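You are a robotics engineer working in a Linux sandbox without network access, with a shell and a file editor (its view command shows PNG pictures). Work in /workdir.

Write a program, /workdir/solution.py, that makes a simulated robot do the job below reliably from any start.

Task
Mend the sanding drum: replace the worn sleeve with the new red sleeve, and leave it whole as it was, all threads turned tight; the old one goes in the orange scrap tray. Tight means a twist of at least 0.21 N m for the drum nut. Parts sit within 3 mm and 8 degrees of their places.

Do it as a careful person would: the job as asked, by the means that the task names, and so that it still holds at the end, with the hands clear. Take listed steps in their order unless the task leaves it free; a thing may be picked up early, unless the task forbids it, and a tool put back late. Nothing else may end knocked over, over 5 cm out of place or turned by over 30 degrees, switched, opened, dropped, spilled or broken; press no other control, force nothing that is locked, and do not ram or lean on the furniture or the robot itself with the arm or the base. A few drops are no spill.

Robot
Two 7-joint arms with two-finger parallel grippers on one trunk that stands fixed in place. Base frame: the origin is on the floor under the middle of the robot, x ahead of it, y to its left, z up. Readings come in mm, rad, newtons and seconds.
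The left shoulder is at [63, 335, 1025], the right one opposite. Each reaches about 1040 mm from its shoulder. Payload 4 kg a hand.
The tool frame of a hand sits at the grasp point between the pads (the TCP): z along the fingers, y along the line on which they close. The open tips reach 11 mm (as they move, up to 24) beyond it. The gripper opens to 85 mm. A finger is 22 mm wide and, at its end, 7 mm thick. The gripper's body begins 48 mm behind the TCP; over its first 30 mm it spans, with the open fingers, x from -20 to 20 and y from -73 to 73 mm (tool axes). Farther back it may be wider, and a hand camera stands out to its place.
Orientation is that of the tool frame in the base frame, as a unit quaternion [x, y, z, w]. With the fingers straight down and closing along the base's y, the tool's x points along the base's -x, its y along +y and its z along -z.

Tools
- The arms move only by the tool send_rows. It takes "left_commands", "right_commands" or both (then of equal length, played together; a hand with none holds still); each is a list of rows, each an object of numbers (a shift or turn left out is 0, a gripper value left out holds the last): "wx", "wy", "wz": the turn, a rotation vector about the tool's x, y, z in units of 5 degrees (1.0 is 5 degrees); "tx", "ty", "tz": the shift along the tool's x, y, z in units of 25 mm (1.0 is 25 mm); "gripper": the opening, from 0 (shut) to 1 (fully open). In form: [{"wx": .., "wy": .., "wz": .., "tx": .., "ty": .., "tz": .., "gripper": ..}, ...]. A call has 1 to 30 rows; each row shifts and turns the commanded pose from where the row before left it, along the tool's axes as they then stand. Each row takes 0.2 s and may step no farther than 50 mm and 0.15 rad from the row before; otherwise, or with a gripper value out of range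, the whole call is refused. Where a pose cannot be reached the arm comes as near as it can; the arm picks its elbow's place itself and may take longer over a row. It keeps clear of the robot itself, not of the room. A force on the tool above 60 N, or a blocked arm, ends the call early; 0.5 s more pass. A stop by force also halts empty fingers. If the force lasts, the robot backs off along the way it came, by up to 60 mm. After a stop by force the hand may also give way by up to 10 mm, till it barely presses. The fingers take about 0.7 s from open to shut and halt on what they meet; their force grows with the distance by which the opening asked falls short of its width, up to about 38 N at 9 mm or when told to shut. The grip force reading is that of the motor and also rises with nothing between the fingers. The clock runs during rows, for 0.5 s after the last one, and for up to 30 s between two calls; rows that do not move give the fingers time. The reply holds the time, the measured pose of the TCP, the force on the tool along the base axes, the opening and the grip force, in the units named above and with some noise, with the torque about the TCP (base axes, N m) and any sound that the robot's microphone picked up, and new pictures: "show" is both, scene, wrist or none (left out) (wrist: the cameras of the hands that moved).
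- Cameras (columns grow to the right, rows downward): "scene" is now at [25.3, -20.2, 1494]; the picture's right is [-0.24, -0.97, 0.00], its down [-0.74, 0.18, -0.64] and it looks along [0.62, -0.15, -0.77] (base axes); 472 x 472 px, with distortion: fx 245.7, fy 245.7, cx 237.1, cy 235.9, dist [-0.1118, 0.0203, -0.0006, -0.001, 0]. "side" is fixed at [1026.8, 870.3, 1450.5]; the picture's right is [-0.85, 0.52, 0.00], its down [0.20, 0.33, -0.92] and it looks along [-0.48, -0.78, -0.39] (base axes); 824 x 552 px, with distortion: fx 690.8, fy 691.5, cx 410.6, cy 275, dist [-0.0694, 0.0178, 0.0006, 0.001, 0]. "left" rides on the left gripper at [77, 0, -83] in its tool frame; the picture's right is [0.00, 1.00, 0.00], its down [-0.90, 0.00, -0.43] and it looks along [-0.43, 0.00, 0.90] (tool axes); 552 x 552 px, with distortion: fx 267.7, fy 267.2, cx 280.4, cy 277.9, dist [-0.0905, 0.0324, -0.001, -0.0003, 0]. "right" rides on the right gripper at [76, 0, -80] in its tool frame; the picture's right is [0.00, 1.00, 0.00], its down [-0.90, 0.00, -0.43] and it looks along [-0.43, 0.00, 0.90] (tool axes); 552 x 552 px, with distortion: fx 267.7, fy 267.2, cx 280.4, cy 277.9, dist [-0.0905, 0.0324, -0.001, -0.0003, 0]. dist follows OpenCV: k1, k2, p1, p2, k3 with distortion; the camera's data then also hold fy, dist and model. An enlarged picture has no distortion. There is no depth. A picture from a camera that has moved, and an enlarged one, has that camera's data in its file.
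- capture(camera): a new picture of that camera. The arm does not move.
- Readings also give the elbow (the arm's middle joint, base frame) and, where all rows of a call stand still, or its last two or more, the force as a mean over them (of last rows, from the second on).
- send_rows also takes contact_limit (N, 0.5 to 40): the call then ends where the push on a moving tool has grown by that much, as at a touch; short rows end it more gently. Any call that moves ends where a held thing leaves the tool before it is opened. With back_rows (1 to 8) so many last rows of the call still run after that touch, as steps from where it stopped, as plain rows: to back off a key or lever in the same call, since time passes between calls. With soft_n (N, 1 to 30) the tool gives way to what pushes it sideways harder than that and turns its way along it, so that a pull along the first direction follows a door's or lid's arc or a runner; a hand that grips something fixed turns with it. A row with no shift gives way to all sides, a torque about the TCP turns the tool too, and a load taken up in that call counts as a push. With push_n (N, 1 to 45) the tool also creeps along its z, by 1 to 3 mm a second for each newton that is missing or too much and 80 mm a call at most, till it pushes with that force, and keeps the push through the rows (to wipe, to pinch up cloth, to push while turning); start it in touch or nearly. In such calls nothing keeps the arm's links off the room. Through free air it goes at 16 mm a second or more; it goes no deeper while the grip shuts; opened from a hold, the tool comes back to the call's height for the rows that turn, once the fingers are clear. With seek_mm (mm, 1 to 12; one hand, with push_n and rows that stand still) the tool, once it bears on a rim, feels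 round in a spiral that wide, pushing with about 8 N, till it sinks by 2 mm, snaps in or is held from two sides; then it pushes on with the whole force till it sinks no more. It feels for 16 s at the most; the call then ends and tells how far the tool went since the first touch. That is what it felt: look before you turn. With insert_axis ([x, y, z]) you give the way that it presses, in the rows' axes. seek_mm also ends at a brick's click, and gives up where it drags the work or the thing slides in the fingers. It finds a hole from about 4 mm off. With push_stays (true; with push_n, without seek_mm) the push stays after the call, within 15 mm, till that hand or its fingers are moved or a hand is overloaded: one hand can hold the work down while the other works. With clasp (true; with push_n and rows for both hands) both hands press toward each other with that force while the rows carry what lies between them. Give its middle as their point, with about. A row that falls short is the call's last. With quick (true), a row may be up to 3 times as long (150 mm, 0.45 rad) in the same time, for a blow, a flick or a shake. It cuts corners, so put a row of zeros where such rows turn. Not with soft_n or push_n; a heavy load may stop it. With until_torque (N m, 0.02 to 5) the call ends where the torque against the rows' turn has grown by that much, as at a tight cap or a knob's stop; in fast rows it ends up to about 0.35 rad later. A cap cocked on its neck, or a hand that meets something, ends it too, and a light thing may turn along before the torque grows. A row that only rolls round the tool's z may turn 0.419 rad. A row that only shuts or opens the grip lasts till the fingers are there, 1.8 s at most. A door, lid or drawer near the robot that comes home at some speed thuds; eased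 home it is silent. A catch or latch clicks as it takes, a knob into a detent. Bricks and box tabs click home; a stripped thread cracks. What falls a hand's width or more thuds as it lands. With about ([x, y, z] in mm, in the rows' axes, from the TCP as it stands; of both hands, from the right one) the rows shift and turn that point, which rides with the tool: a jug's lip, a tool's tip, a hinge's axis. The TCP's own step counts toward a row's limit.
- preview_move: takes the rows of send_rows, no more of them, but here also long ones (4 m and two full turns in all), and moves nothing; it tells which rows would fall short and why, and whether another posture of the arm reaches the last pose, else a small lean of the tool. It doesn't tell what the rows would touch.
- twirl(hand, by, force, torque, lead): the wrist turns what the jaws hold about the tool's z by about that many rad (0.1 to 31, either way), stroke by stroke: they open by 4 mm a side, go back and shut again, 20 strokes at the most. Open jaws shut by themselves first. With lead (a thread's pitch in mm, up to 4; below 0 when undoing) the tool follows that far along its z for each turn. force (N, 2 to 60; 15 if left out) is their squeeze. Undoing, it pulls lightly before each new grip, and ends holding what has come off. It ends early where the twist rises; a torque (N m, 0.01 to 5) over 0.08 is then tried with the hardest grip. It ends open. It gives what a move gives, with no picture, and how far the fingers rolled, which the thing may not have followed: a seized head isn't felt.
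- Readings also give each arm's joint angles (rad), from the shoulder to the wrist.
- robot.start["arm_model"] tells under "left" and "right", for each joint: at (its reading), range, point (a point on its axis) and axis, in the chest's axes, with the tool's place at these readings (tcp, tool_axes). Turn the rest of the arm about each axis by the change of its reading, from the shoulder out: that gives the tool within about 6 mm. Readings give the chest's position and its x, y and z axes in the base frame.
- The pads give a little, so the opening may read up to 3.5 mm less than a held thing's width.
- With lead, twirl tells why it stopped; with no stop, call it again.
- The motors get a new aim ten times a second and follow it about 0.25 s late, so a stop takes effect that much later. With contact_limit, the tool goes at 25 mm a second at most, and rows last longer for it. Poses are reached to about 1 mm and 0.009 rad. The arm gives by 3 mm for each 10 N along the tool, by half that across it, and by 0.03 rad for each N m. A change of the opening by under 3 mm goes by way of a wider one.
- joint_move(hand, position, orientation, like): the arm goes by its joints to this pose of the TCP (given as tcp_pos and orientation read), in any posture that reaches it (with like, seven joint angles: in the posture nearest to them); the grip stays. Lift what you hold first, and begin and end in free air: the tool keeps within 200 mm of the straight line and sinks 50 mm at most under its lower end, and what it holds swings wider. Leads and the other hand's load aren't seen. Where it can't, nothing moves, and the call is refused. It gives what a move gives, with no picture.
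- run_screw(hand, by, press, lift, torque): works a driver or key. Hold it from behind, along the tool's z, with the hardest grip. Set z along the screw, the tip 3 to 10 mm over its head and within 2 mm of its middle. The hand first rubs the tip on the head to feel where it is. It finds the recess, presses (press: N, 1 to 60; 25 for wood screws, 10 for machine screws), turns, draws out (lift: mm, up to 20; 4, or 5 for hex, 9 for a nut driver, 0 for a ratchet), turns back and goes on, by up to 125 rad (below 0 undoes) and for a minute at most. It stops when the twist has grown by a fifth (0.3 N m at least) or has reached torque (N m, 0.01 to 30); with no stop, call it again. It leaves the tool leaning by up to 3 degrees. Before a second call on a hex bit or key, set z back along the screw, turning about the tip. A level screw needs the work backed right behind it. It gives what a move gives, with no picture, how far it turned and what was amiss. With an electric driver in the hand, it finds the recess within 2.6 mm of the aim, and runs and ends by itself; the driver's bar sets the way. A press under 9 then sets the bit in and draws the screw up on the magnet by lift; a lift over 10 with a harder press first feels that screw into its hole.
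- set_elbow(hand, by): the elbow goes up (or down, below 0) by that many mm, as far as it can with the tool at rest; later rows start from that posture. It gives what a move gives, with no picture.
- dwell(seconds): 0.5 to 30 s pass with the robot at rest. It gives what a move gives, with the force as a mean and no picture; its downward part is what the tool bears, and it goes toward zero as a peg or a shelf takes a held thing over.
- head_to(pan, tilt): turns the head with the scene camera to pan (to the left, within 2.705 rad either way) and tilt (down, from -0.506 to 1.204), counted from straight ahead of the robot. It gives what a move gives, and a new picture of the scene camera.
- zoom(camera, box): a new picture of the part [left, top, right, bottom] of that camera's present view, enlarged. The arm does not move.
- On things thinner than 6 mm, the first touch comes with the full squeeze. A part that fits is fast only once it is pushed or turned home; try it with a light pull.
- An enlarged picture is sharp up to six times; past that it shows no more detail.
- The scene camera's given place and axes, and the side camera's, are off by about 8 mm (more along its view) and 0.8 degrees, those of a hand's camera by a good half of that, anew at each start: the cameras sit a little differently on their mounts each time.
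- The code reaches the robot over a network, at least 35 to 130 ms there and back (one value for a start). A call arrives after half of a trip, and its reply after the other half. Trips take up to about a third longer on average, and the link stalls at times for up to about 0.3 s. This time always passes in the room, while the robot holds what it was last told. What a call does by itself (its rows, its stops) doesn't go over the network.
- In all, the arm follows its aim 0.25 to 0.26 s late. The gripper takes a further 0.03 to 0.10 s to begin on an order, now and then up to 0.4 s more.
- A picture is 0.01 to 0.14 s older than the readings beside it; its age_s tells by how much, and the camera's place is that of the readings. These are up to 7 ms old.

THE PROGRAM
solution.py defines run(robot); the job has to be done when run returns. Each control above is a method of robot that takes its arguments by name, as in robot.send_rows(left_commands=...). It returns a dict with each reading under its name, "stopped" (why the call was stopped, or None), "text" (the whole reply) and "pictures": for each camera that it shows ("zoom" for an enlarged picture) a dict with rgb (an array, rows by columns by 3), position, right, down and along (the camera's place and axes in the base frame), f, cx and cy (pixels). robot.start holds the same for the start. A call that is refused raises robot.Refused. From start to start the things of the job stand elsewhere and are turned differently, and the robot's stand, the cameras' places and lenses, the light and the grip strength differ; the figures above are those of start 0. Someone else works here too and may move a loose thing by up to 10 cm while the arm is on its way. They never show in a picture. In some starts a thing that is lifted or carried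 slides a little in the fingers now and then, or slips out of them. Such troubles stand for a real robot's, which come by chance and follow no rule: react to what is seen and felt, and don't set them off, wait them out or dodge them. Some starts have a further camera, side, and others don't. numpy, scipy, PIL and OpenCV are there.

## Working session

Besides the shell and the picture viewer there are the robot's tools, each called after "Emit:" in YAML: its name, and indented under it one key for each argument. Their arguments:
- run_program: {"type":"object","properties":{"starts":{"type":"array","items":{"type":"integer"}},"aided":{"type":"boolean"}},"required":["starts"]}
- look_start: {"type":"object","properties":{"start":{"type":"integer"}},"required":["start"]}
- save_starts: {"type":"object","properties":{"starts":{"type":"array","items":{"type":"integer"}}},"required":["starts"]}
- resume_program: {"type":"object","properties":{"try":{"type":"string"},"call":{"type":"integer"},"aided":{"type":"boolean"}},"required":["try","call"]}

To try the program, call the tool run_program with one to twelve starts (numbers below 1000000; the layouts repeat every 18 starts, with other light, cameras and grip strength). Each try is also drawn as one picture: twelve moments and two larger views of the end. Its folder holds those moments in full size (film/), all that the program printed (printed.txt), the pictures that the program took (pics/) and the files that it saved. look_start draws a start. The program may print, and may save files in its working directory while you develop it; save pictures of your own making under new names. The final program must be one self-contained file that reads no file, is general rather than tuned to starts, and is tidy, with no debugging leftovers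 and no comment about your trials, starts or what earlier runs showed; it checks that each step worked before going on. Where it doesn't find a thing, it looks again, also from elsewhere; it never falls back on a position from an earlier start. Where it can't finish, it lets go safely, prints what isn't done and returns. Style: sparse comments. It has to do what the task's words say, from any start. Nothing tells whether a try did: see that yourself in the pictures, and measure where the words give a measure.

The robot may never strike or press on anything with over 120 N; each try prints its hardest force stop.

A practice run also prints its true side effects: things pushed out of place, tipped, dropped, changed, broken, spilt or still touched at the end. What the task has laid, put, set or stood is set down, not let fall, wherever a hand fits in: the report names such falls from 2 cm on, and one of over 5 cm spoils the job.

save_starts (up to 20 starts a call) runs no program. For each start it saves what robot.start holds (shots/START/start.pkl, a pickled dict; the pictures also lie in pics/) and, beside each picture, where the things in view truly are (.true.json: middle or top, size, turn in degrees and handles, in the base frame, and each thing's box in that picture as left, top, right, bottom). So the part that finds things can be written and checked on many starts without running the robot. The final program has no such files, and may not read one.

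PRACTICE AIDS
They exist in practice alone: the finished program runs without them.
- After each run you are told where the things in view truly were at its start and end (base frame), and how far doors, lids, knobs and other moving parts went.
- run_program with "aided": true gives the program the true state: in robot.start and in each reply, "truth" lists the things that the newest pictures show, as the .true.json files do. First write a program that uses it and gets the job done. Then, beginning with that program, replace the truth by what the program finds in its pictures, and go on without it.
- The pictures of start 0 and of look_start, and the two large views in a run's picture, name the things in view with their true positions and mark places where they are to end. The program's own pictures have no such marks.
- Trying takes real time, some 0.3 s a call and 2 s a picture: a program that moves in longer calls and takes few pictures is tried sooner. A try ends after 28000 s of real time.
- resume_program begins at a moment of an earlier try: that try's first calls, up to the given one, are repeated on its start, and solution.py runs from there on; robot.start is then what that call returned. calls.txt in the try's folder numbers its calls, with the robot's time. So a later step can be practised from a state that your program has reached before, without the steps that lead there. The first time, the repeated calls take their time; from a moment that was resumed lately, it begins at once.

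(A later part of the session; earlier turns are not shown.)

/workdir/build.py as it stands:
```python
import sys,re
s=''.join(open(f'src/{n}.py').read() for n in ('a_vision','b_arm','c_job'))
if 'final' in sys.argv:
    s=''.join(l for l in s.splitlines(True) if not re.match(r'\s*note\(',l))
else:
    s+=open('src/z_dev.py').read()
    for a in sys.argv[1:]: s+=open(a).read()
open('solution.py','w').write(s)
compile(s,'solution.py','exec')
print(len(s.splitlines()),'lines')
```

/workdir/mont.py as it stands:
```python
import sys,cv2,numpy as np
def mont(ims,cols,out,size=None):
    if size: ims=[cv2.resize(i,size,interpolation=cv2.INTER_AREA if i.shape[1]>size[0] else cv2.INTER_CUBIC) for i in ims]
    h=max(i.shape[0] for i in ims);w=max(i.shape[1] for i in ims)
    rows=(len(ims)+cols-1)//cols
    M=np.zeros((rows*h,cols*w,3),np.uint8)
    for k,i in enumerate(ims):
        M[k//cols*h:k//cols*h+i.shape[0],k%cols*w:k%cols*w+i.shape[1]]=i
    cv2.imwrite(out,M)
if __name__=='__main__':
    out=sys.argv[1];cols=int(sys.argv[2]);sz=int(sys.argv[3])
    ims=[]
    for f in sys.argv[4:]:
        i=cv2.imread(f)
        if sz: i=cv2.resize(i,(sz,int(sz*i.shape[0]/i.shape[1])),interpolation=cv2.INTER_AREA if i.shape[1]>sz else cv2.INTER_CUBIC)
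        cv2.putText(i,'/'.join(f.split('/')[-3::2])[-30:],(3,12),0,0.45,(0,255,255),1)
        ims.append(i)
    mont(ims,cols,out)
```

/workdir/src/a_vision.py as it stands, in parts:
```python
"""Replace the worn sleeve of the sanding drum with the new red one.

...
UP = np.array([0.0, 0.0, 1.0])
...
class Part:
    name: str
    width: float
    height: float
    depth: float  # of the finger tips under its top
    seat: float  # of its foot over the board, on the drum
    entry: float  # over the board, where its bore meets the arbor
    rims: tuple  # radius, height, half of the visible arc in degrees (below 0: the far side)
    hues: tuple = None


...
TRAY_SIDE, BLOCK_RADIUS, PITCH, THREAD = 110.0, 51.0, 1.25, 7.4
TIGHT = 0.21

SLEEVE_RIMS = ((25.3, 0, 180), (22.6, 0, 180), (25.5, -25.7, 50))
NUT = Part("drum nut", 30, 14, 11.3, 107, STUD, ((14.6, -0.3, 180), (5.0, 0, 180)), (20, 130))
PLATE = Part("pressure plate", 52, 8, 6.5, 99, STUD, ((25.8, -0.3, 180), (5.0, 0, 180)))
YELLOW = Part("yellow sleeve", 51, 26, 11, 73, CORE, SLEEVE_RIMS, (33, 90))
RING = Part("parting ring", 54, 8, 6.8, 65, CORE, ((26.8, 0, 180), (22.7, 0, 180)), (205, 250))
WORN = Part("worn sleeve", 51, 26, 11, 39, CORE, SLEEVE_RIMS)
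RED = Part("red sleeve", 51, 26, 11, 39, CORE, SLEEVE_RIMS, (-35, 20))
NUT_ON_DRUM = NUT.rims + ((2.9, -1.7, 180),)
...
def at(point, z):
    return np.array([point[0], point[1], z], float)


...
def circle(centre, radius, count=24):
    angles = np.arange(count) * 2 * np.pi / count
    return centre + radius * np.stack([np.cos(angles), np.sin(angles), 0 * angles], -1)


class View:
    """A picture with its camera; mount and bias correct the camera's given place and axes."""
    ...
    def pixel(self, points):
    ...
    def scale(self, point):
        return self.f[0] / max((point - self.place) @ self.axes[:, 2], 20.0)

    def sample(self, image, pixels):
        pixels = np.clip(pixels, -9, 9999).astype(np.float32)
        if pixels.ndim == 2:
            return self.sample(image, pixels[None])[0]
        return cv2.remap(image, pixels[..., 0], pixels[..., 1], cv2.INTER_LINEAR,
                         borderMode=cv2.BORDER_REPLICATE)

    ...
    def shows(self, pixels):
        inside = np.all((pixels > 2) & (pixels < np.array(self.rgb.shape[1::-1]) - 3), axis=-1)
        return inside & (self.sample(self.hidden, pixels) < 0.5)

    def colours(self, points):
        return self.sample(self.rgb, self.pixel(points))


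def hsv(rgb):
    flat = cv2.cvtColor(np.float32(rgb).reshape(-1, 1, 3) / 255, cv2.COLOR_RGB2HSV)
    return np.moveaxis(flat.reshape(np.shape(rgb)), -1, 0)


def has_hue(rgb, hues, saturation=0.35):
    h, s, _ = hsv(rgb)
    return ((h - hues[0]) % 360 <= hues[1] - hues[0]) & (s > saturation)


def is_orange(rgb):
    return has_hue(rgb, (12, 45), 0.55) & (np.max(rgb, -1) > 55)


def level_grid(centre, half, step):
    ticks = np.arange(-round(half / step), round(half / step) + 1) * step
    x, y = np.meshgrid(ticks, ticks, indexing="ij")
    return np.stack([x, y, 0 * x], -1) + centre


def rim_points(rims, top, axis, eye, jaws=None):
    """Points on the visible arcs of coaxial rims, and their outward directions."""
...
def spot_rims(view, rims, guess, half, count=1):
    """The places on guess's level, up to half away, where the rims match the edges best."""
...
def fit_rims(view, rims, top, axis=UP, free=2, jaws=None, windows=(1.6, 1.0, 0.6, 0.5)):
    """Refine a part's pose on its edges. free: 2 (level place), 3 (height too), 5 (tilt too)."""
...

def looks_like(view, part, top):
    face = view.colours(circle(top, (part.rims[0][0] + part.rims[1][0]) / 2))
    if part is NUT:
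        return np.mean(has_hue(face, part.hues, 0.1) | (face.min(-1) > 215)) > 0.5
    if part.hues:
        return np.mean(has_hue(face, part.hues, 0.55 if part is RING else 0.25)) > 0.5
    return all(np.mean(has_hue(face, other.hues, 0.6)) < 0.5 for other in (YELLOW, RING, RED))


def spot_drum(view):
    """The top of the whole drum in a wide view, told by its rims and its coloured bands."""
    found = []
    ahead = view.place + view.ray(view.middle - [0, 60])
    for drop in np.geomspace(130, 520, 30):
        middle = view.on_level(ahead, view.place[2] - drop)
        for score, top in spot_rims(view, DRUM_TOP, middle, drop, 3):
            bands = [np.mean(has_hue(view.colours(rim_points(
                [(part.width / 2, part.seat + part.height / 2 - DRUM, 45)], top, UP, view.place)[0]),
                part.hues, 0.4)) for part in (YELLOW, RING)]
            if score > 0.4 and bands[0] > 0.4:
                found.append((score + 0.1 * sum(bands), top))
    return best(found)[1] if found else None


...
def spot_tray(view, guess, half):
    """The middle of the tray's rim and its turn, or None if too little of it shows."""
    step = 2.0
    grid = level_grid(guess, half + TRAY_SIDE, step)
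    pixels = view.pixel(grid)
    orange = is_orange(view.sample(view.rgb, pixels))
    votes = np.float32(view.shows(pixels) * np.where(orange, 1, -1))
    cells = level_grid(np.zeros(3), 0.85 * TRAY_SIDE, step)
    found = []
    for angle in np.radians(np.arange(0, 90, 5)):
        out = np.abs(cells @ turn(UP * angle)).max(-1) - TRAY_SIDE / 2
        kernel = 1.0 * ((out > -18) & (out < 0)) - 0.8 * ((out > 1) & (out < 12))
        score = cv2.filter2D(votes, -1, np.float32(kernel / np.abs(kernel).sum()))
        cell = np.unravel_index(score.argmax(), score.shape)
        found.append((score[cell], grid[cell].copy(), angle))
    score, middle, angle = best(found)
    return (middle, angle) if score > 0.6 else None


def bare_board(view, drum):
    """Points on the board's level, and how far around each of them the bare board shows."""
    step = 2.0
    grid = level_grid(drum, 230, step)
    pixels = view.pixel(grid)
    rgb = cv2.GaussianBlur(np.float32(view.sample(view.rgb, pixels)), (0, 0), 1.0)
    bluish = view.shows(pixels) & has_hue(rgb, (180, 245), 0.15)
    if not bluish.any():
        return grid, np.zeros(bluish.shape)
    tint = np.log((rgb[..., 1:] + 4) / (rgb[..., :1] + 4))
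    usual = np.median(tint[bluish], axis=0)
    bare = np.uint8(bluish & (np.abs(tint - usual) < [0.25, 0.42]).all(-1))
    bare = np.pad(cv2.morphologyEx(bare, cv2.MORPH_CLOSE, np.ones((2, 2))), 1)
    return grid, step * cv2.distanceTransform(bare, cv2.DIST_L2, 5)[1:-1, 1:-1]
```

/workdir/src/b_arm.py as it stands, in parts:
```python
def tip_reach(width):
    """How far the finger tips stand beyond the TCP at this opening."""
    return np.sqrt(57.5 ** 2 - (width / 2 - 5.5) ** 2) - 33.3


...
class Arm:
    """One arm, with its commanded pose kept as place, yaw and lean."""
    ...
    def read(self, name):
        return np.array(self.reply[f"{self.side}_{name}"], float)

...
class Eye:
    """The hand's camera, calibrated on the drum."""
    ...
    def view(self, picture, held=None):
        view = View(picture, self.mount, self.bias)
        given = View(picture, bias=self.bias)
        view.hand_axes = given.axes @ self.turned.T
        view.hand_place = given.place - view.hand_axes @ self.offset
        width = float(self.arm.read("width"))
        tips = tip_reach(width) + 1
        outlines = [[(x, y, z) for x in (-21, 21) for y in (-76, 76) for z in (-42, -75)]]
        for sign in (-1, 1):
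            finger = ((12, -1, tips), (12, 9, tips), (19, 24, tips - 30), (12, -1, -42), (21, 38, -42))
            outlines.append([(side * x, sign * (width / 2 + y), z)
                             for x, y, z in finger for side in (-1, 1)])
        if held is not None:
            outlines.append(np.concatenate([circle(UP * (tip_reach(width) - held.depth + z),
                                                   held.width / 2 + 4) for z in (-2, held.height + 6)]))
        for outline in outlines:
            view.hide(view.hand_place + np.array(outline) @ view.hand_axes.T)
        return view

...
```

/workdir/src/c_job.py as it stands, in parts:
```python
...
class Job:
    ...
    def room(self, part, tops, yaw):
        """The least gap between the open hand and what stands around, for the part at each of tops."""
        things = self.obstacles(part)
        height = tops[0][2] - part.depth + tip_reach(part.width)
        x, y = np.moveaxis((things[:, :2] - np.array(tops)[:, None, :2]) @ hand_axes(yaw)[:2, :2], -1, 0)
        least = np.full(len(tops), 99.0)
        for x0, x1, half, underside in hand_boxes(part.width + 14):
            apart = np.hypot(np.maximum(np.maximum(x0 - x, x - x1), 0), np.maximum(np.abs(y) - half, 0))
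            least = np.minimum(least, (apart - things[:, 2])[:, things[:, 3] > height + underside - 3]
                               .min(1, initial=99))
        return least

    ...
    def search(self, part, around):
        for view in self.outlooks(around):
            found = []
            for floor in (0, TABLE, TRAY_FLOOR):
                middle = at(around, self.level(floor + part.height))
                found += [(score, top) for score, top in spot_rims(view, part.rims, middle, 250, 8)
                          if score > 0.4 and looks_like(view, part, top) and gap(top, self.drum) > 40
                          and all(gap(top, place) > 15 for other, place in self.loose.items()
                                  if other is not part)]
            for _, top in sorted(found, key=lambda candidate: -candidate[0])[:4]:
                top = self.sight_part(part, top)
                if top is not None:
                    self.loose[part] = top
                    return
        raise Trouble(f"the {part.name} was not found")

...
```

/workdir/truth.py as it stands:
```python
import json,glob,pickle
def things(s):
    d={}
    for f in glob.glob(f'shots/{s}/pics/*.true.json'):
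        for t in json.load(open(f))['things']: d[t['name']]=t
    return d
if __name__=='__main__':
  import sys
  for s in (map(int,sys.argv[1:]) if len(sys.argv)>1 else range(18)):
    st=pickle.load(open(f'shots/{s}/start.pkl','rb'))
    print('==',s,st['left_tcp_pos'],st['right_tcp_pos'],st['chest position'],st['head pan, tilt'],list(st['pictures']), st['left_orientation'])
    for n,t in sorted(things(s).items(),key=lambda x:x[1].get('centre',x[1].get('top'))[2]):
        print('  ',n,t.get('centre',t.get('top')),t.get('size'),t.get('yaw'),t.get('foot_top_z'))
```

```bash
cd /workdir && cat > t3.py <<'E'
import pickle,sys,time,glob
exec(open('src/a_vision.py').read());exec(open('src/b_arm.py').read())
from truth import things
from mont import mont
np.set_printoptions(precision=1,suppress=True,linewidth=200)
class R: pass
ims=[]
for s,f in ((2,'runs/007_start2/survey.pkl'),(7,'runs/007_start7/survey.pkl'),(4,'runs/007_start4/survey.pkl'),(0,'runs/006_start0/all.pkl'),(0,'runs/006_start0/yellow1.pkl'),(0,'runs/006_start0/nut1.pkl')):
    r=R();r.start=pickle.load(open(f'shots/{s}/start.pkl','rb'));T=things(s)
    arm=Arm(r,'right');eye=Eye(arm);d=pickle.load(open(f,'rb'))
    arm.reply=dict(right_width=d['width'])
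    v=eye.view(d['pic'],YELLOW if 'yellow' in f else NUT if 'nut' in f else None)
    img=np.ascontiguousarray(v.rgb[...,::-1]);img[(v.hidden>0)&(np.indices(v.hidden.shape).sum(0)%5==0)]=(255,0,255)
    drum=at(T['drum nut']['centre'],810)
    if '1.pkl' not in f:
        t=time.time();tr=spot_tray(v,drum+UP*28,200);print(s,'tray',tr,T['scrap']['top'],time.time()-t)
        t=time.time();g,b=bare_board(v,drum);print(time.time()-t)
        for p in v.pixel(g[::3,::3][b[::3,::3]>2]): cv2.circle(img,tuple(p.astype(int).tolist()),0,(0,200,0))
        for p in v.pixel(g[::2,::2][b[::2,::2]>34]): cv2.circle(img,tuple(p.astype(int).tolist()),0,(0,0,255))
        t=time.time();c=spot_rims(v,RED.rims,drum+UP*26,250,8);print([(round(a,2),p,looks_like(v,RED,p)) for a,p in c[:4]],T['new red sleeve']['centre'],time.time()-t)
    ims.append(img)
mont(ims,3,'v/a.png')
print(arm.shoulder,arm.span,arm.length,arm.wrist_sign)
E
python t3.py
```

```text
2 tray (array([603., -40., 838.]), np.float64(0.7853981633974483)) [608.0, -35.0, 814.0] 0.17084336280822754
0.0171811580657959
[(0.9, array([445.9, 166.5, 836. ]), np.True_), (0.84, array([553.9,  61.5, 836. ]), np.False_), (0.84, array([444.4, 159.2, 836. ]), np.True_), (0.78, array([438.6, 165.1, 836. ]), np.False_)] [448.0, 172.0, 823.0] 0.1400449275970459
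7 tray (array([ 453., -104.,  838.]), np.float64(0.0)) [455.0, -105.0, 814.0] 0.1940610408782959
0.01407480239868164
[(0.92, array([466.8, 127.1, 836. ]), np.False_), (0.87, array([505. ,  31.5, 836. ]), np.False_), (0.8, array([497.7,  32.9, 836. ]), np.False_), (0.74, array([456.5, 119.7, 836. ]), np.False_)] [468.0, 125.0, 823.0] 0.1084449291229248
4 tray (array([ 754., -101.,  838.]), np.float64(0.7853981633974483)) [750.0, -106.0, 814.0] 0.15658831596374512
0.013794898986816406
[(0.91, array([554.8,  76.6, 836. ]), np.False_), (0.89, array([702.2,   6.5, 836. ]), np.False_), (0.85, array([553.3,  69.3, 836. ]), np.True_), (0.77, array([562.1,  78. , 836. ]), np.False_)] [554.0, 69.0, 823.0] 0.10123705863952637
0 tray (array([ 661., -101.,  838.]), np.float64(0.7853981633974483)) [679.0, -106.0, 814.0] 0.15432119369506836
0.014612436294555664
[(0.9, array([ 560.3, -121.3,  836. ]), np.False_), (0.89, array([510.6, -68.3, 836. ]), np.False_), (0.86, array([436. ,  33.3, 836. ]), np.False_), (0.83, array([429.5,  34.4, 836. ]), np.False_)] [426.0, 37.0, 823.0] 0.21506524085998535
[  58.5 -335.1 1024.9] 726.1748179018276 309.5001453957655 1.0
```

View /workdir/v/a.png

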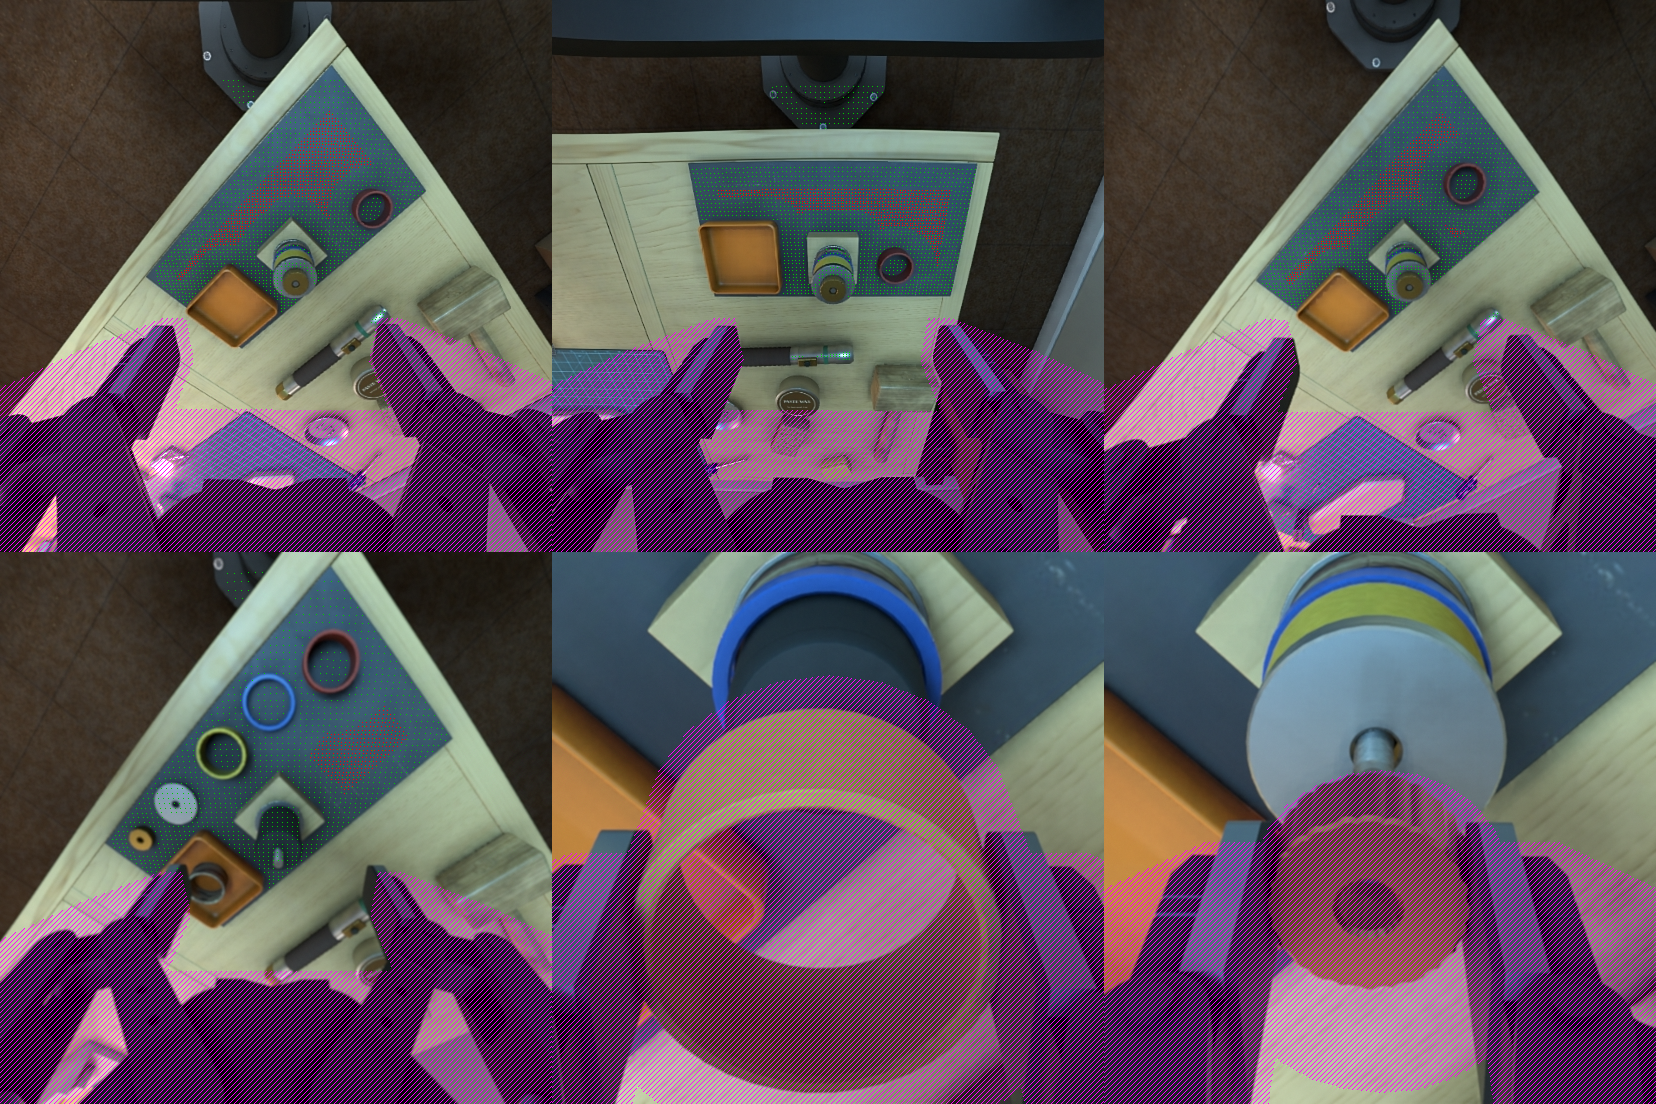

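```bash
cd /workdir && cat > t4.py <<'E'
import pickle,sys,time,glob
exec(open('src/a_vision.py').read())
from truth import things
from mont import mont
np.set_printoptions(precision=2,suppress=True,linewidth=200)
ims=[]
def rep(tag,v,part,guess):
    px=v.pixel(guess)
    if not (20<px[0]<530 and 20<px[1]<315): return
    sc,top=spot_rims(v,part.rims,guess,14)[0];f=fit_rims(v,part.rims,top)
    c=v.colours(circle(f.top,(part.rims[0][0]+part.rims[1][0])/2)).astype(float)
    b=np.median(v.colours(circle(at(f.top,810),part.width/2+14)),0)
    m=np.median(c,0);h,s,val=hsv(m)
    print(tag,part.name,round(sc,2),round(f.match,2),m,'hs',int(h),round(float(s),2),'board',b,'rel',np.log((m+4)/(b+4)),'scale',round(v.scale(top),2))
for s in range(18):
    st=pickle.load(open(f'shots/{s}/start.pkl','rb'));T=things(s)
    for h in ('left','right'): rep(s,View(st['pictures'][h]),RED,np.array(T['new red sleeve']['centre'])+UP*13)
for s in (2,7,4):
    T=things(s);rep(s,View(pickle.load(open(f'runs/007_start{s}/survey.pkl','rb'))['pic']),RED,np.array(T['new red sleeve']['centre'])+UP*13)
for n,p,nm in (('nut',NUT,'drum nut'),('plate',PLATE,'pressure plate'),('yellow',YELLOW,'yellow sleeve'),('ring',RING,'blue parting ring'),('worn',WORN,'worn sleeve')):
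    for k in (n+'2','all'):
        d=pickle.load(open(f'runs/006_start0/{k}.pkl','rb'));T={t['name']:t for t in d['truth']}
        if nm in T: rep(k,View(d['pic']),p,np.array(T[nm]['centre'])+UP*p.height/2)
E
python t4.py
```

```text
0 red sleeve 0.94 0.7 [135. 113. 123.] hs 332 0.16 board [ 84. 124. 153.] rel [ 0.46 -0.09 -0.21] scale 0.6
0 red sleeve 0.94 0.48 [128.5 104.  118.5] hs 324 0.19 board [ 75.  113.  142.5] rel [ 0.52 -0.08 -0.18] scale 0.65
1 red sleeve 0.93 0.64 [114.  85.  90.] hs 349 0.25 board [ 65.  93. 116.] rel [ 0.54 -0.09 -0.24] scale 0.68
1 red sleeve 0.91 0.64 [118.   97.5 108. ] hs 329 0.17 board [ 82.5 109.  136.5] rel [ 0.34 -0.11 -0.23] scale 0.5
2 red sleeve 0.95 0.66 [81.  62.  66.5] hs 345 0.23 board [50.5 76.  95. ] rel [ 0.44 -0.19 -0.34] scale 0.64
2 red sleeve 0.94 0.95 [112.  82.  87.] hs 350 0.27 board [ 58.   82.  100.5] rel [ 0.63  0.   -0.14] scale 0.72
3 red sleeve 0.94 0.81 [78.  58.5 66. ] hs 336 0.25 board [45.5 67.  89. ] rel [ 0.5  -0.13 -0.28] scale 0.77
3 red sleeve 0.93 0.74 [91.  61.  64.5] hs 353 0.33 board [50.  66.5 81. ] rel [ 0.56 -0.08 -0.22] scale 0.63
4 red sleeve 0.94 0.8 [104.   78.5  86.5] hs 341 0.25 board [ 62.  90. 111.] rel [ 0.49 -0.13 -0.24] scale 0.59
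5 red sleeve 0.95 0.76 [113.5  91.  101. ] hs 333 0.2 board [ 68.  102.5 127. ] rel [ 0.49 -0.11 -0.22] scale 0.83
5 red sleeve 0.94 0.88 [117.   92.5  97. ] hs 348 0.21 board [ 63.5  97.  119. ] rel [ 0.58 -0.05 -0.2 ] scale 0.69
6 red sleeve 0.95 0.63 [123.   98.5 108. ] hs 336 0.2 board [ 87.  121.  150.5] rel [ 0.33 -0.2  -0.32] scale 0.58
6 red sleeve 0.94 0.88 [104.5  84.   91.5] hs 338 0.2 board [ 58.5  84.5 104.5] rel [ 0.55 -0.01 -0.13] scale 0.64
7 red sleeve 0.9 0.8 [80.  64.  72.5] hs 328 0.2 board [49. 69. 86.] rel [ 0.46 -0.07 -0.16] scale 0.58
7 red sleeve 0.62 0.72 [66.5 52.  55.5] hs 345 0.22 board [39. 56. 58.] rel [ 0.49 -0.07 -0.04] scale 0.68
8 red sleeve 0.94 0.69 [84.5 64.5 68. ] hs 349 0.24 board [52. 73. 87.] rel [ 0.46 -0.12 -0.23] scale 0.62
8 red sleeve 0.95 0.77 [95.  71.  74.5] hs 351 0.25 board [53. 77. 94.] rel [ 0.55 -0.08 -0.22] scale 0.81
9 red sleeve 0.93 0.65 [107.   88.   97.5] hs 330 0.18 board [ 66.5  98.  118. ] rel [ 0.45 -0.1  -0.18] scale 0.63
9 red sleeve 0.92 0.84 [135. 109. 118.] hs 339 0.19 board [ 79.  112.  136.5] rel [ 0.52 -0.03 -0.14] scale 0.55
10 red sleeve 0.95 0.83 [117.5  92.  100. ] hs 341 0.22 board [ 71.5 102.  125. ] rel [ 0.48 -0.1  -0.22] scale 0.66
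10 red sleeve 0.91 0.61 [106.5  80.5  89. ] hs 340 0.24 board [ 66.  95. 119.] rel [ 0.46 -0.16 -0.28] scale 0.55
11 red sleeve 0.96 0.97 [106.   77.5  84. ] hs 346 0.27 board [ 56.  87. 108.] rel [ 0.61 -0.11 -0.24] scale 0.9
11 red sleeve 0.93 0.78 [80.5 67.  77. ] hs 315 0.17 board [45.  68.5 89. ] rel [ 0.54 -0.02 -0.14] scale 0.72
12 red sleeve 0.93 0.83 [101.   81.5  88. ] hs 340 0.19 board [ 60.   89.  108.5] rel [ 0.5  -0.08 -0.2 ] scale 0.59
12 red sleeve 0.92 0.82 [91.5 73.5 76.5] hs 350 0.2 board [51.  72.  86.5] rel [ 0.55  0.02 -0.12] scale 0.57
13 red sleeve 0.92 0.98 [102.5  82.   91. ] hs 333 0.2 board [ 59.  92. 114.] rel [ 0.53 -0.11 -0.22] scale 0.63
13 red sleeve 0.91 0.63 [83. 61. 68.] hs 340 0.27 board [45.  67.5 85.5] rel [ 0.57 -0.1  -0.22] scale 0.7
14 red sleeve 0.94 0.74 [105.  77.  80.] hs 353 0.27 board [ 60.   91.  110.5] rel [ 0.53 -0.16 -0.31] scale 0.73
14 red sleeve 0.94 0.96 [92.5 73.5 79.5] hs 341 0.21 board [49.5 75.5 92.5] rel [ 0.59 -0.03 -0.14] scale 0.67
15 red sleeve 0.95 0.74 [83.5 64.  71. ] hs 338 0.23 board [48.  69.5 89.5] rel [ 0.52 -0.08 -0.22] scale 0.85
15 red sleeve 0.93 0.75 [91.  72.5 82.5] hs 327 0.2 board [ 53.   79.5 103. ] rel [ 0.51 -0.09 -0.21] scale 0.65
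16 red sleeve 0.94 0.86 [73.5 55.  58.5] hs 348 0.25 board [41.5 62.5 75.5] rel [ 0.53 -0.12 -0.24] scale 0.76
16 red sleeve 0.92 0.66 [85.  65.  72.5] hs 337 0.24 board [ 55.5  81.  100.5] rel [ 0.4  -0.21 -0.31] scale 0.58
17 red sleeve 0.89 0.55 [101.5  81.   89. ] hs 336 0.2 board [ 73.5 107.5 133.5] rel [ 0.31 -0.27 -0.39] scale 0.51
17 red sleeve 0.93 0.73 [109.5  87.5  93.5] hs 343 0.2 board [ 67.5  95.5 114. ] rel [ 0.46 -0.08 -0.19] scale 0.52
2 red sleeve 0.94 1.0 [99.5 72.  76.5] hs 350 0.28 board [50.5 73.  89.5] rel [ 0.64 -0.01 -0.15] scale 0.74
7 red sleeve 0.95 0.95 [86.  66.5 73. ] hs 340 0.23 board [45.  67.5 81.5] rel [ 0.61 -0.01 -0.1 ] scale 0.67
4 red sleeve 0.94 0.72 [86.5 61.5 66. ] hs 349 0.29 board [47.  69.  87.5] rel [ 0.57 -0.11 -0.27] scale 0.77
nut2 drum nut 0.66 0.56 [103.5  94.5  50.5] hs 49 0.51 board [ 62.   87.  103.5] rel [ 0.49  0.08 -0.68] scale 5.72
all drum nut 0.97 0.58 [161.  132.   67.5] hs 41 0.58 board [49.  68.  81.5] rel [ 1.14  0.64 -0.18] scale 0.86
plate2 pressure plate 0.58 0.54 [115.5 138.  149.5] hs 200 0.23 board [56.  80.5 91.5] rel [0.69 0.52 0.47] scale 5.66
all pressure plate 0.99 0.49 [135.  160.5 174.5] hs 201 0.23 board [49.  71.5 86. ] rel [0.96 0.78 0.68] scale 0.9
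yellow2 yellow sleeve 0.61 0.58 [113.  133.   66.5] hs 78 0.5 board [59.  83.5 87.5] rel [ 0.62  0.45 -0.26] scale 5.96
all yellow sleeve 0.96 0.48 [118.  140.5  93.5] hs 88 0.33 board [50.  76.  95.5] rel [ 0.82  0.59 -0.02] scale 1.04
ring2 parting ring 0.68 0.61 [ 40.   64.5 105. ] hs 217 0.62 board [59.  61.5 74.5] rel [-0.36  0.04  0.33] scale 5.55
all parting ring 0.96 0.38 [ 54. 109. 190.] hs 215 0.72 board [ 56.5  87.5 110. ] rel [-0.04  0.21  0.53] scale 1.05
worn2 worn sleeve 0.63 0.67 [85.5 72.  50. ] hs 37 0.42 board [119.5  77.5  41.5] rel [-0.32 -0.07  0.17] scale 5.98
```

```bash
cd /workdir && python - <<'E'
s=open('src/a_vision.py').read()
s=s.replace('''    hues: tuple = None
''','''    colour: tuple = None  # from hue, to hue, least saturation
''')
s=s.replace("(5.0, 0, 180)), (20, 130))","(5.0, 0, 180)), (20, 130, 0.1))")
s=s.replace("SLEEVE_RIMS, (33, 90))","SLEEVE_RIMS, (33, 105, 0.22))")
s=s.replace("(22.7, 0, 180)), (205, 250))","(22.7, 0, 180)), (207, 250, 0.52))")
s=s.replace("SLEEVE_RIMS, (-35, 20))","SLEEVE_RIMS, (-60, 18, 0.11))")
a=s.index('def hsv(');b=s.index('def level_grid')
s=s[:a]+'''def has_colour(rgb, colour):
    flat = cv2.cvtColor(np.float32(rgb).reshape(-1, 1, 3) / 255, cv2.COLOR_RGB2HSV)
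    hue, saturation, value = np.moveaxis(flat.reshape(np.shape(rgb)), -1, 0)
    return ((hue - colour[0]) % 360 <= colour[1] - colour[0]) & (saturation > colour[2]) & (value > 0.1)


'''+s[b:]
a=s.index('def looks_like(');b=s.index('def spot_drum')
s=s[:a]+'''def looks_like(view, part, top, axis=UP):
    middle = (part.rims[0][0] + part.rims[1][0]) / 2
    face = view.colours(rim_points([(middle, 0, 180)], top, axis, view.place)[0])
    if part.colour:
        return np.mean(has_colour(face, part.colour) | (part is NUT) & (face.min(-1) > 215)) > 0.5
    return all(np.mean(has_colour(face, (*other.colour[:2], 0.6))) < 0.5 for other in (YELLOW, RING))


'''+s[b:]
s=s.replace('''np.mean(has_hue(view.colours(rim_points(''','''np.mean(has_colour(view.colours(rim_points(''').replace("part.hues, 0.4)) for part","(*part.colour[:2], 0.4))) for part")
s=s.replace("orange = is_orange(view.sample(view.rgb, pixels))","rgb = view.sample(view.rgb, pixels)\n    orange = has_colour(rgb, ORANGE) & (rgb.max(-1) > 55)")
s=s.replace("TIGHT = 0.21\n","TIGHT = 0.21\nORANGE, BLUISH = (12, 45, 0.55), (180, 245, 0.15)\n")
a=s.index('    bluish = view.shows')
s=s[:a]+'''    bluish = view.shows(pixels) & has_colour(rgb, BLUISH)
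    near = np.linalg.norm(grid - drum, axis=-1) < 140
    if not (bluish & near).any():
        return grid, np.zeros(bluish.shape)
    shade = np.log(rgb + 4) - np.log(np.median(rgb[bluish & near], axis=0) + 4)
    alike = (np.abs(shade[..., 1:] - shade[..., :1]) < [0.25, 0.42]).all(-1) & (shade[..., 0] < 0.6)
    bare = cv2.morphologyEx(np.uint8(bluish & alike), cv2.MORPH_CLOSE, np.ones((2, 2)))
    patches = cv2.connectedComponents(bare)[1]
    bare = np.pad(bare * np.isin(patches, patches[near]), 1)
    return grid, step * cv2.distanceTransform(bare, cv2.DIST_L2, 5)[1:-1, 1:-1]
'''
open('src/a_vision.py','w').write(s)
s=open('src/c_job.py').read()
s=s.replace("middle, 250, 8)","middle, 250, 30)")
s=s.replace('''        least = np.full(len(tops), 99.0)
''','''        least = (np.hypot(x, y) - things[:, 2] - part.width / 2).min(1) + 4
''')
open('src/c_job.py','w').write(s)
s=open('src/b_arm.py').read()
s=s.replace("(-21, 21) for y in (-76, 76) for z in (-42, -75)]]","(-21, 21) for y in (-76, 76) for z in (-50, -75)]]")
s=s.replace("((12, -1, tips), (12, 9, tips), (19, 24, tips - 30), (12, -1, -42), (21, 38, -42))","((13, -1, tips), (13, 9, tips), (19, 22, tips - 30), (13, -1, -42), (21, 38, -42))")
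s=s.replace("tips = tip_reach(width) + 1","tips = tip_reach(width) + 2")
open('src/b_arm.py','w').write(s)
E
grep -n "has_hue\|\.hues\|is_orange" src/*.py; sed -i 's/,250,8)/,250,30)/' t3.py; python t3.py | grep -v '^0\.0' | cut -c1-260; python build.py
```

```text
2 tray (array([603., -40., 838.]), np.float64(0.7853981633974483)) [608.0, -35.0, 814.0] 0.15896868705749512
[(0.9, array([445.9, 166.5, 836. ]), np.True_), (0.84, array([553.9,  61.5, 836. ]), np.False_), (0.84, array([444.4, 159.2, 836. ]), np.True_), (0.78, array([438.6, 165.1, 836. ]), np.True_)] [448.0, 172.0, 823.0] 0.12551069259643555
7 tray (array([ 453., -104.,  838.]), np.float64(0.0)) [455.0, -105.0, 814.0] 0.15664124488830566
[(0.92, array([466.8, 127.1, 836. ]), np.True_), (0.87, array([505. ,  31.5, 836. ]), np.False_), (0.8, array([497.7,  32.9, 836. ]), np.False_), (0.74, array([456.5, 119.7, 836. ]), np.False_)] [468.0, 125.0, 823.0] 0.11517691612243652
4 tray (array([ 754., -101.,  838.]), np.float64(0.7853981633974483)) [750.0, -106.0, 814.0] 0.16075849533081055
[(0.91, array([554.8,  76.6, 836. ]), np.True_), (0.89, array([702.2,   6.5, 836. ]), np.False_), (0.85, array([553.3,  69.3, 836. ]), np.True_), (0.77, array([562.1,  78. , 836. ]), np.False_)] [554.0, 69.0, 823.0] 0.10661697387695312
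0 tray (array([ 661., -101.,  838.]), np.float64(0.7853981633974483)) [679.0, -106.0, 814.0] 0.1561880111694336
[(0.9, array([ 560.3, -121.3,  836. ]), np.False_), (0.89, array([510.6, -68.3, 836. ]), np.False_), (0.86, array([436. ,  33.3, 836. ]), np.False_), (0.83, array([429.5,  34.4, 836. ]), np.True_)] [426.0, 37.0, 823.0] 0.2202904224395752
[  58.5 -335.1 1024.9] 726.1748179018276 309.5001453957655 1.0
1119 lines
```

Emit:
run_program:
  starts: [0,7]
  aided: true

```text
start 0: the program ran to its end; ended at 278 s after 160 calls; force stops 0; side effects: sd nut is still touched; picture: runs/008_start0/film.png
truly, at the start (base frame, mm): new red sleeve middle [426.0, 37.0, 823.0], turned -143.0 degrees; blue parting ring middle [583.0, -11.0, 879.0], turned 135.0 degrees; yellow sleeve middle [583.0, -11.0, 896.0], turned 135.0 degrees; pressure plate middle [583.0, -11.0, 913.0], turned 135.0 degrees; drum nut middle [583.0, -11.0, 924.0], turned 135.0 degrees; worn sleeve middle [583.0, -11.0, 862.0], turned 135.0 degrees; scrap top [679.0, -106.0, 814.0], turned 135.0 degrees; drum arbor middle [583.0, -11.0, 870.0], turned 135.0 degrees; drum repair board middle [562.0, -32.0, 819.0], turned 135.0 degrees
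truly, at the end (base frame, mm): new red sleeve middle [426.0, 37.0, 823.0], turned -143.0 degrees; blue parting ring middle [584.0, -11.0, 879.0], turned 143.0 degrees; yellow sleeve middle [584.0, -11.0, 896.0], turned 145.0 degrees; pressure plate middle [584.0, -11.0, 913.0], turned 146.0 degrees; drum nut middle [510.0, 87.0, 819.0], turned -81.0 degrees; worn sleeve middle [584.0, -11.0, 862.0], turned 142.0 degrees; scrap top [679.0, -106.0, 814.0], turned 135.0 degrees; drum arbor middle [584.0, -11.0, 870.0], turned 141.0 degrees; drum repair board middle [562.0, -32.0, 819.0], turned 135.0 degrees; hilt button middle [754.0, 96.0, 839.0], slid to -0.0 (shut 0.0, open 2.0); orange scrap tray middle [679.0, -106.0, 824.0], turned 135.0 degrees; prop hilt middle [792.0, 62.0, 818.0], turned 138.0 degrees; wooden mallet middle [764.0, 354.0, 829.0], turned -139.0 degrees; paste wax tin lid middle [849.0, 156.0, 830.0], turned 135.0 degrees; paste wax tin middle [849.0, 156.0, 816.0], turned 135.0 degrees
truly, parts that move: hilt button slides from 0 (shut) to 2 (open) mm: -0 at the start, -0 to -0 on the way, -0 at the end
Not done: no place was found for the drum nut
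calls 160 time 278.1

start 7: the program ran to its end; ended at 279 s after 163 calls; force stops 0; side effects: sd nut is still touched; picture: runs/008_start7/film.png
truly, at the start (base frame, mm): new red sleeve middle [468.0, 125.0, 823.0], turned -15.0 degrees; blue parting ring middle [455.0, 30.0, 879.0], turned 90.0 degrees; yellow sleeve middle [455.0, 30.0, 896.0], turned 90.0 degrees; pressure plate middle [455.0, 30.0, 913.0], turned 90.0 degrees; drum nut middle [455.0, 30.0, 924.0], turned 90.0 degrees; worn sleeve middle [455.0, 30.0, 862.0], turned 90.0 degrees; scrap top [455.0, -105.0, 814.0], turned 90.0 degrees; drum arbor middle [455.0, 30.0, 870.0], turned 90.0 degrees; orange scrap tray middle [455.0, -105.0, 824.0], turned 90.0 degrees; drum repair board middle [425.0, 30.0, 819.0], turned 90.0 degrees; hilt button middle [651.0, -15.0, 839.0], slid to -0.0 (shut 0.0, open 2.0); prop hilt middle [653.0, -66.0, 818.0], turned 93.0 degrees
truly, at the end (base frame, mm): new red sleeve middle [468.0, 125.0, 823.0], turned -15.0 degrees; blue parting ring middle [455.0, 30.0, 879.0], turned 98.0 degrees; yellow sleeve middle [455.0, 30.0, 896.0], turned 99.0 degrees; pressure plate middle [455.0, 30.0, 913.0], turned 101.0 degrees; drum nut middle [366.0, 30.0, 818.0], turned -124.0 degrees; worn sleeve middle [455.0, 30.0, 862.0], turned 96.0 degrees; scrap top [455.0, -105.0, 814.0], turned 90.0 degrees; drum repair board middle [425.0, 30.0, 819.0], turned 90.0 degrees; drum arbor middle [455.0, 30.0, 870.0], turned 95.0 degrees; orange scrap tray middle [455.0, -105.0, 824.0], turned 90.0 degrees; hilt button middle [651.0, -15.0, 839.0], slid to -0.0 (shut 0.0, open 2.0); prop hilt middle [653.0, -66.0, 818.0], turned 93.0 degrees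; paste wax tin lid middle [760.0, -40.0, 830.0], turned 90.0 degrees; paste wax tin middle [760.0, -40.0, 816.0], turned 90.0 degrees; wooden mallet middle [840.0, 160.0, 829.0], turned 176.0 degrees
truly, parts that move: hilt button slides from 0 (shut) to 2 (open) mm: -0 at the start, -0 to -0 on the way, -0 at the end
Not done: no place was found for the drum nut
calls 163 time 279.3
```

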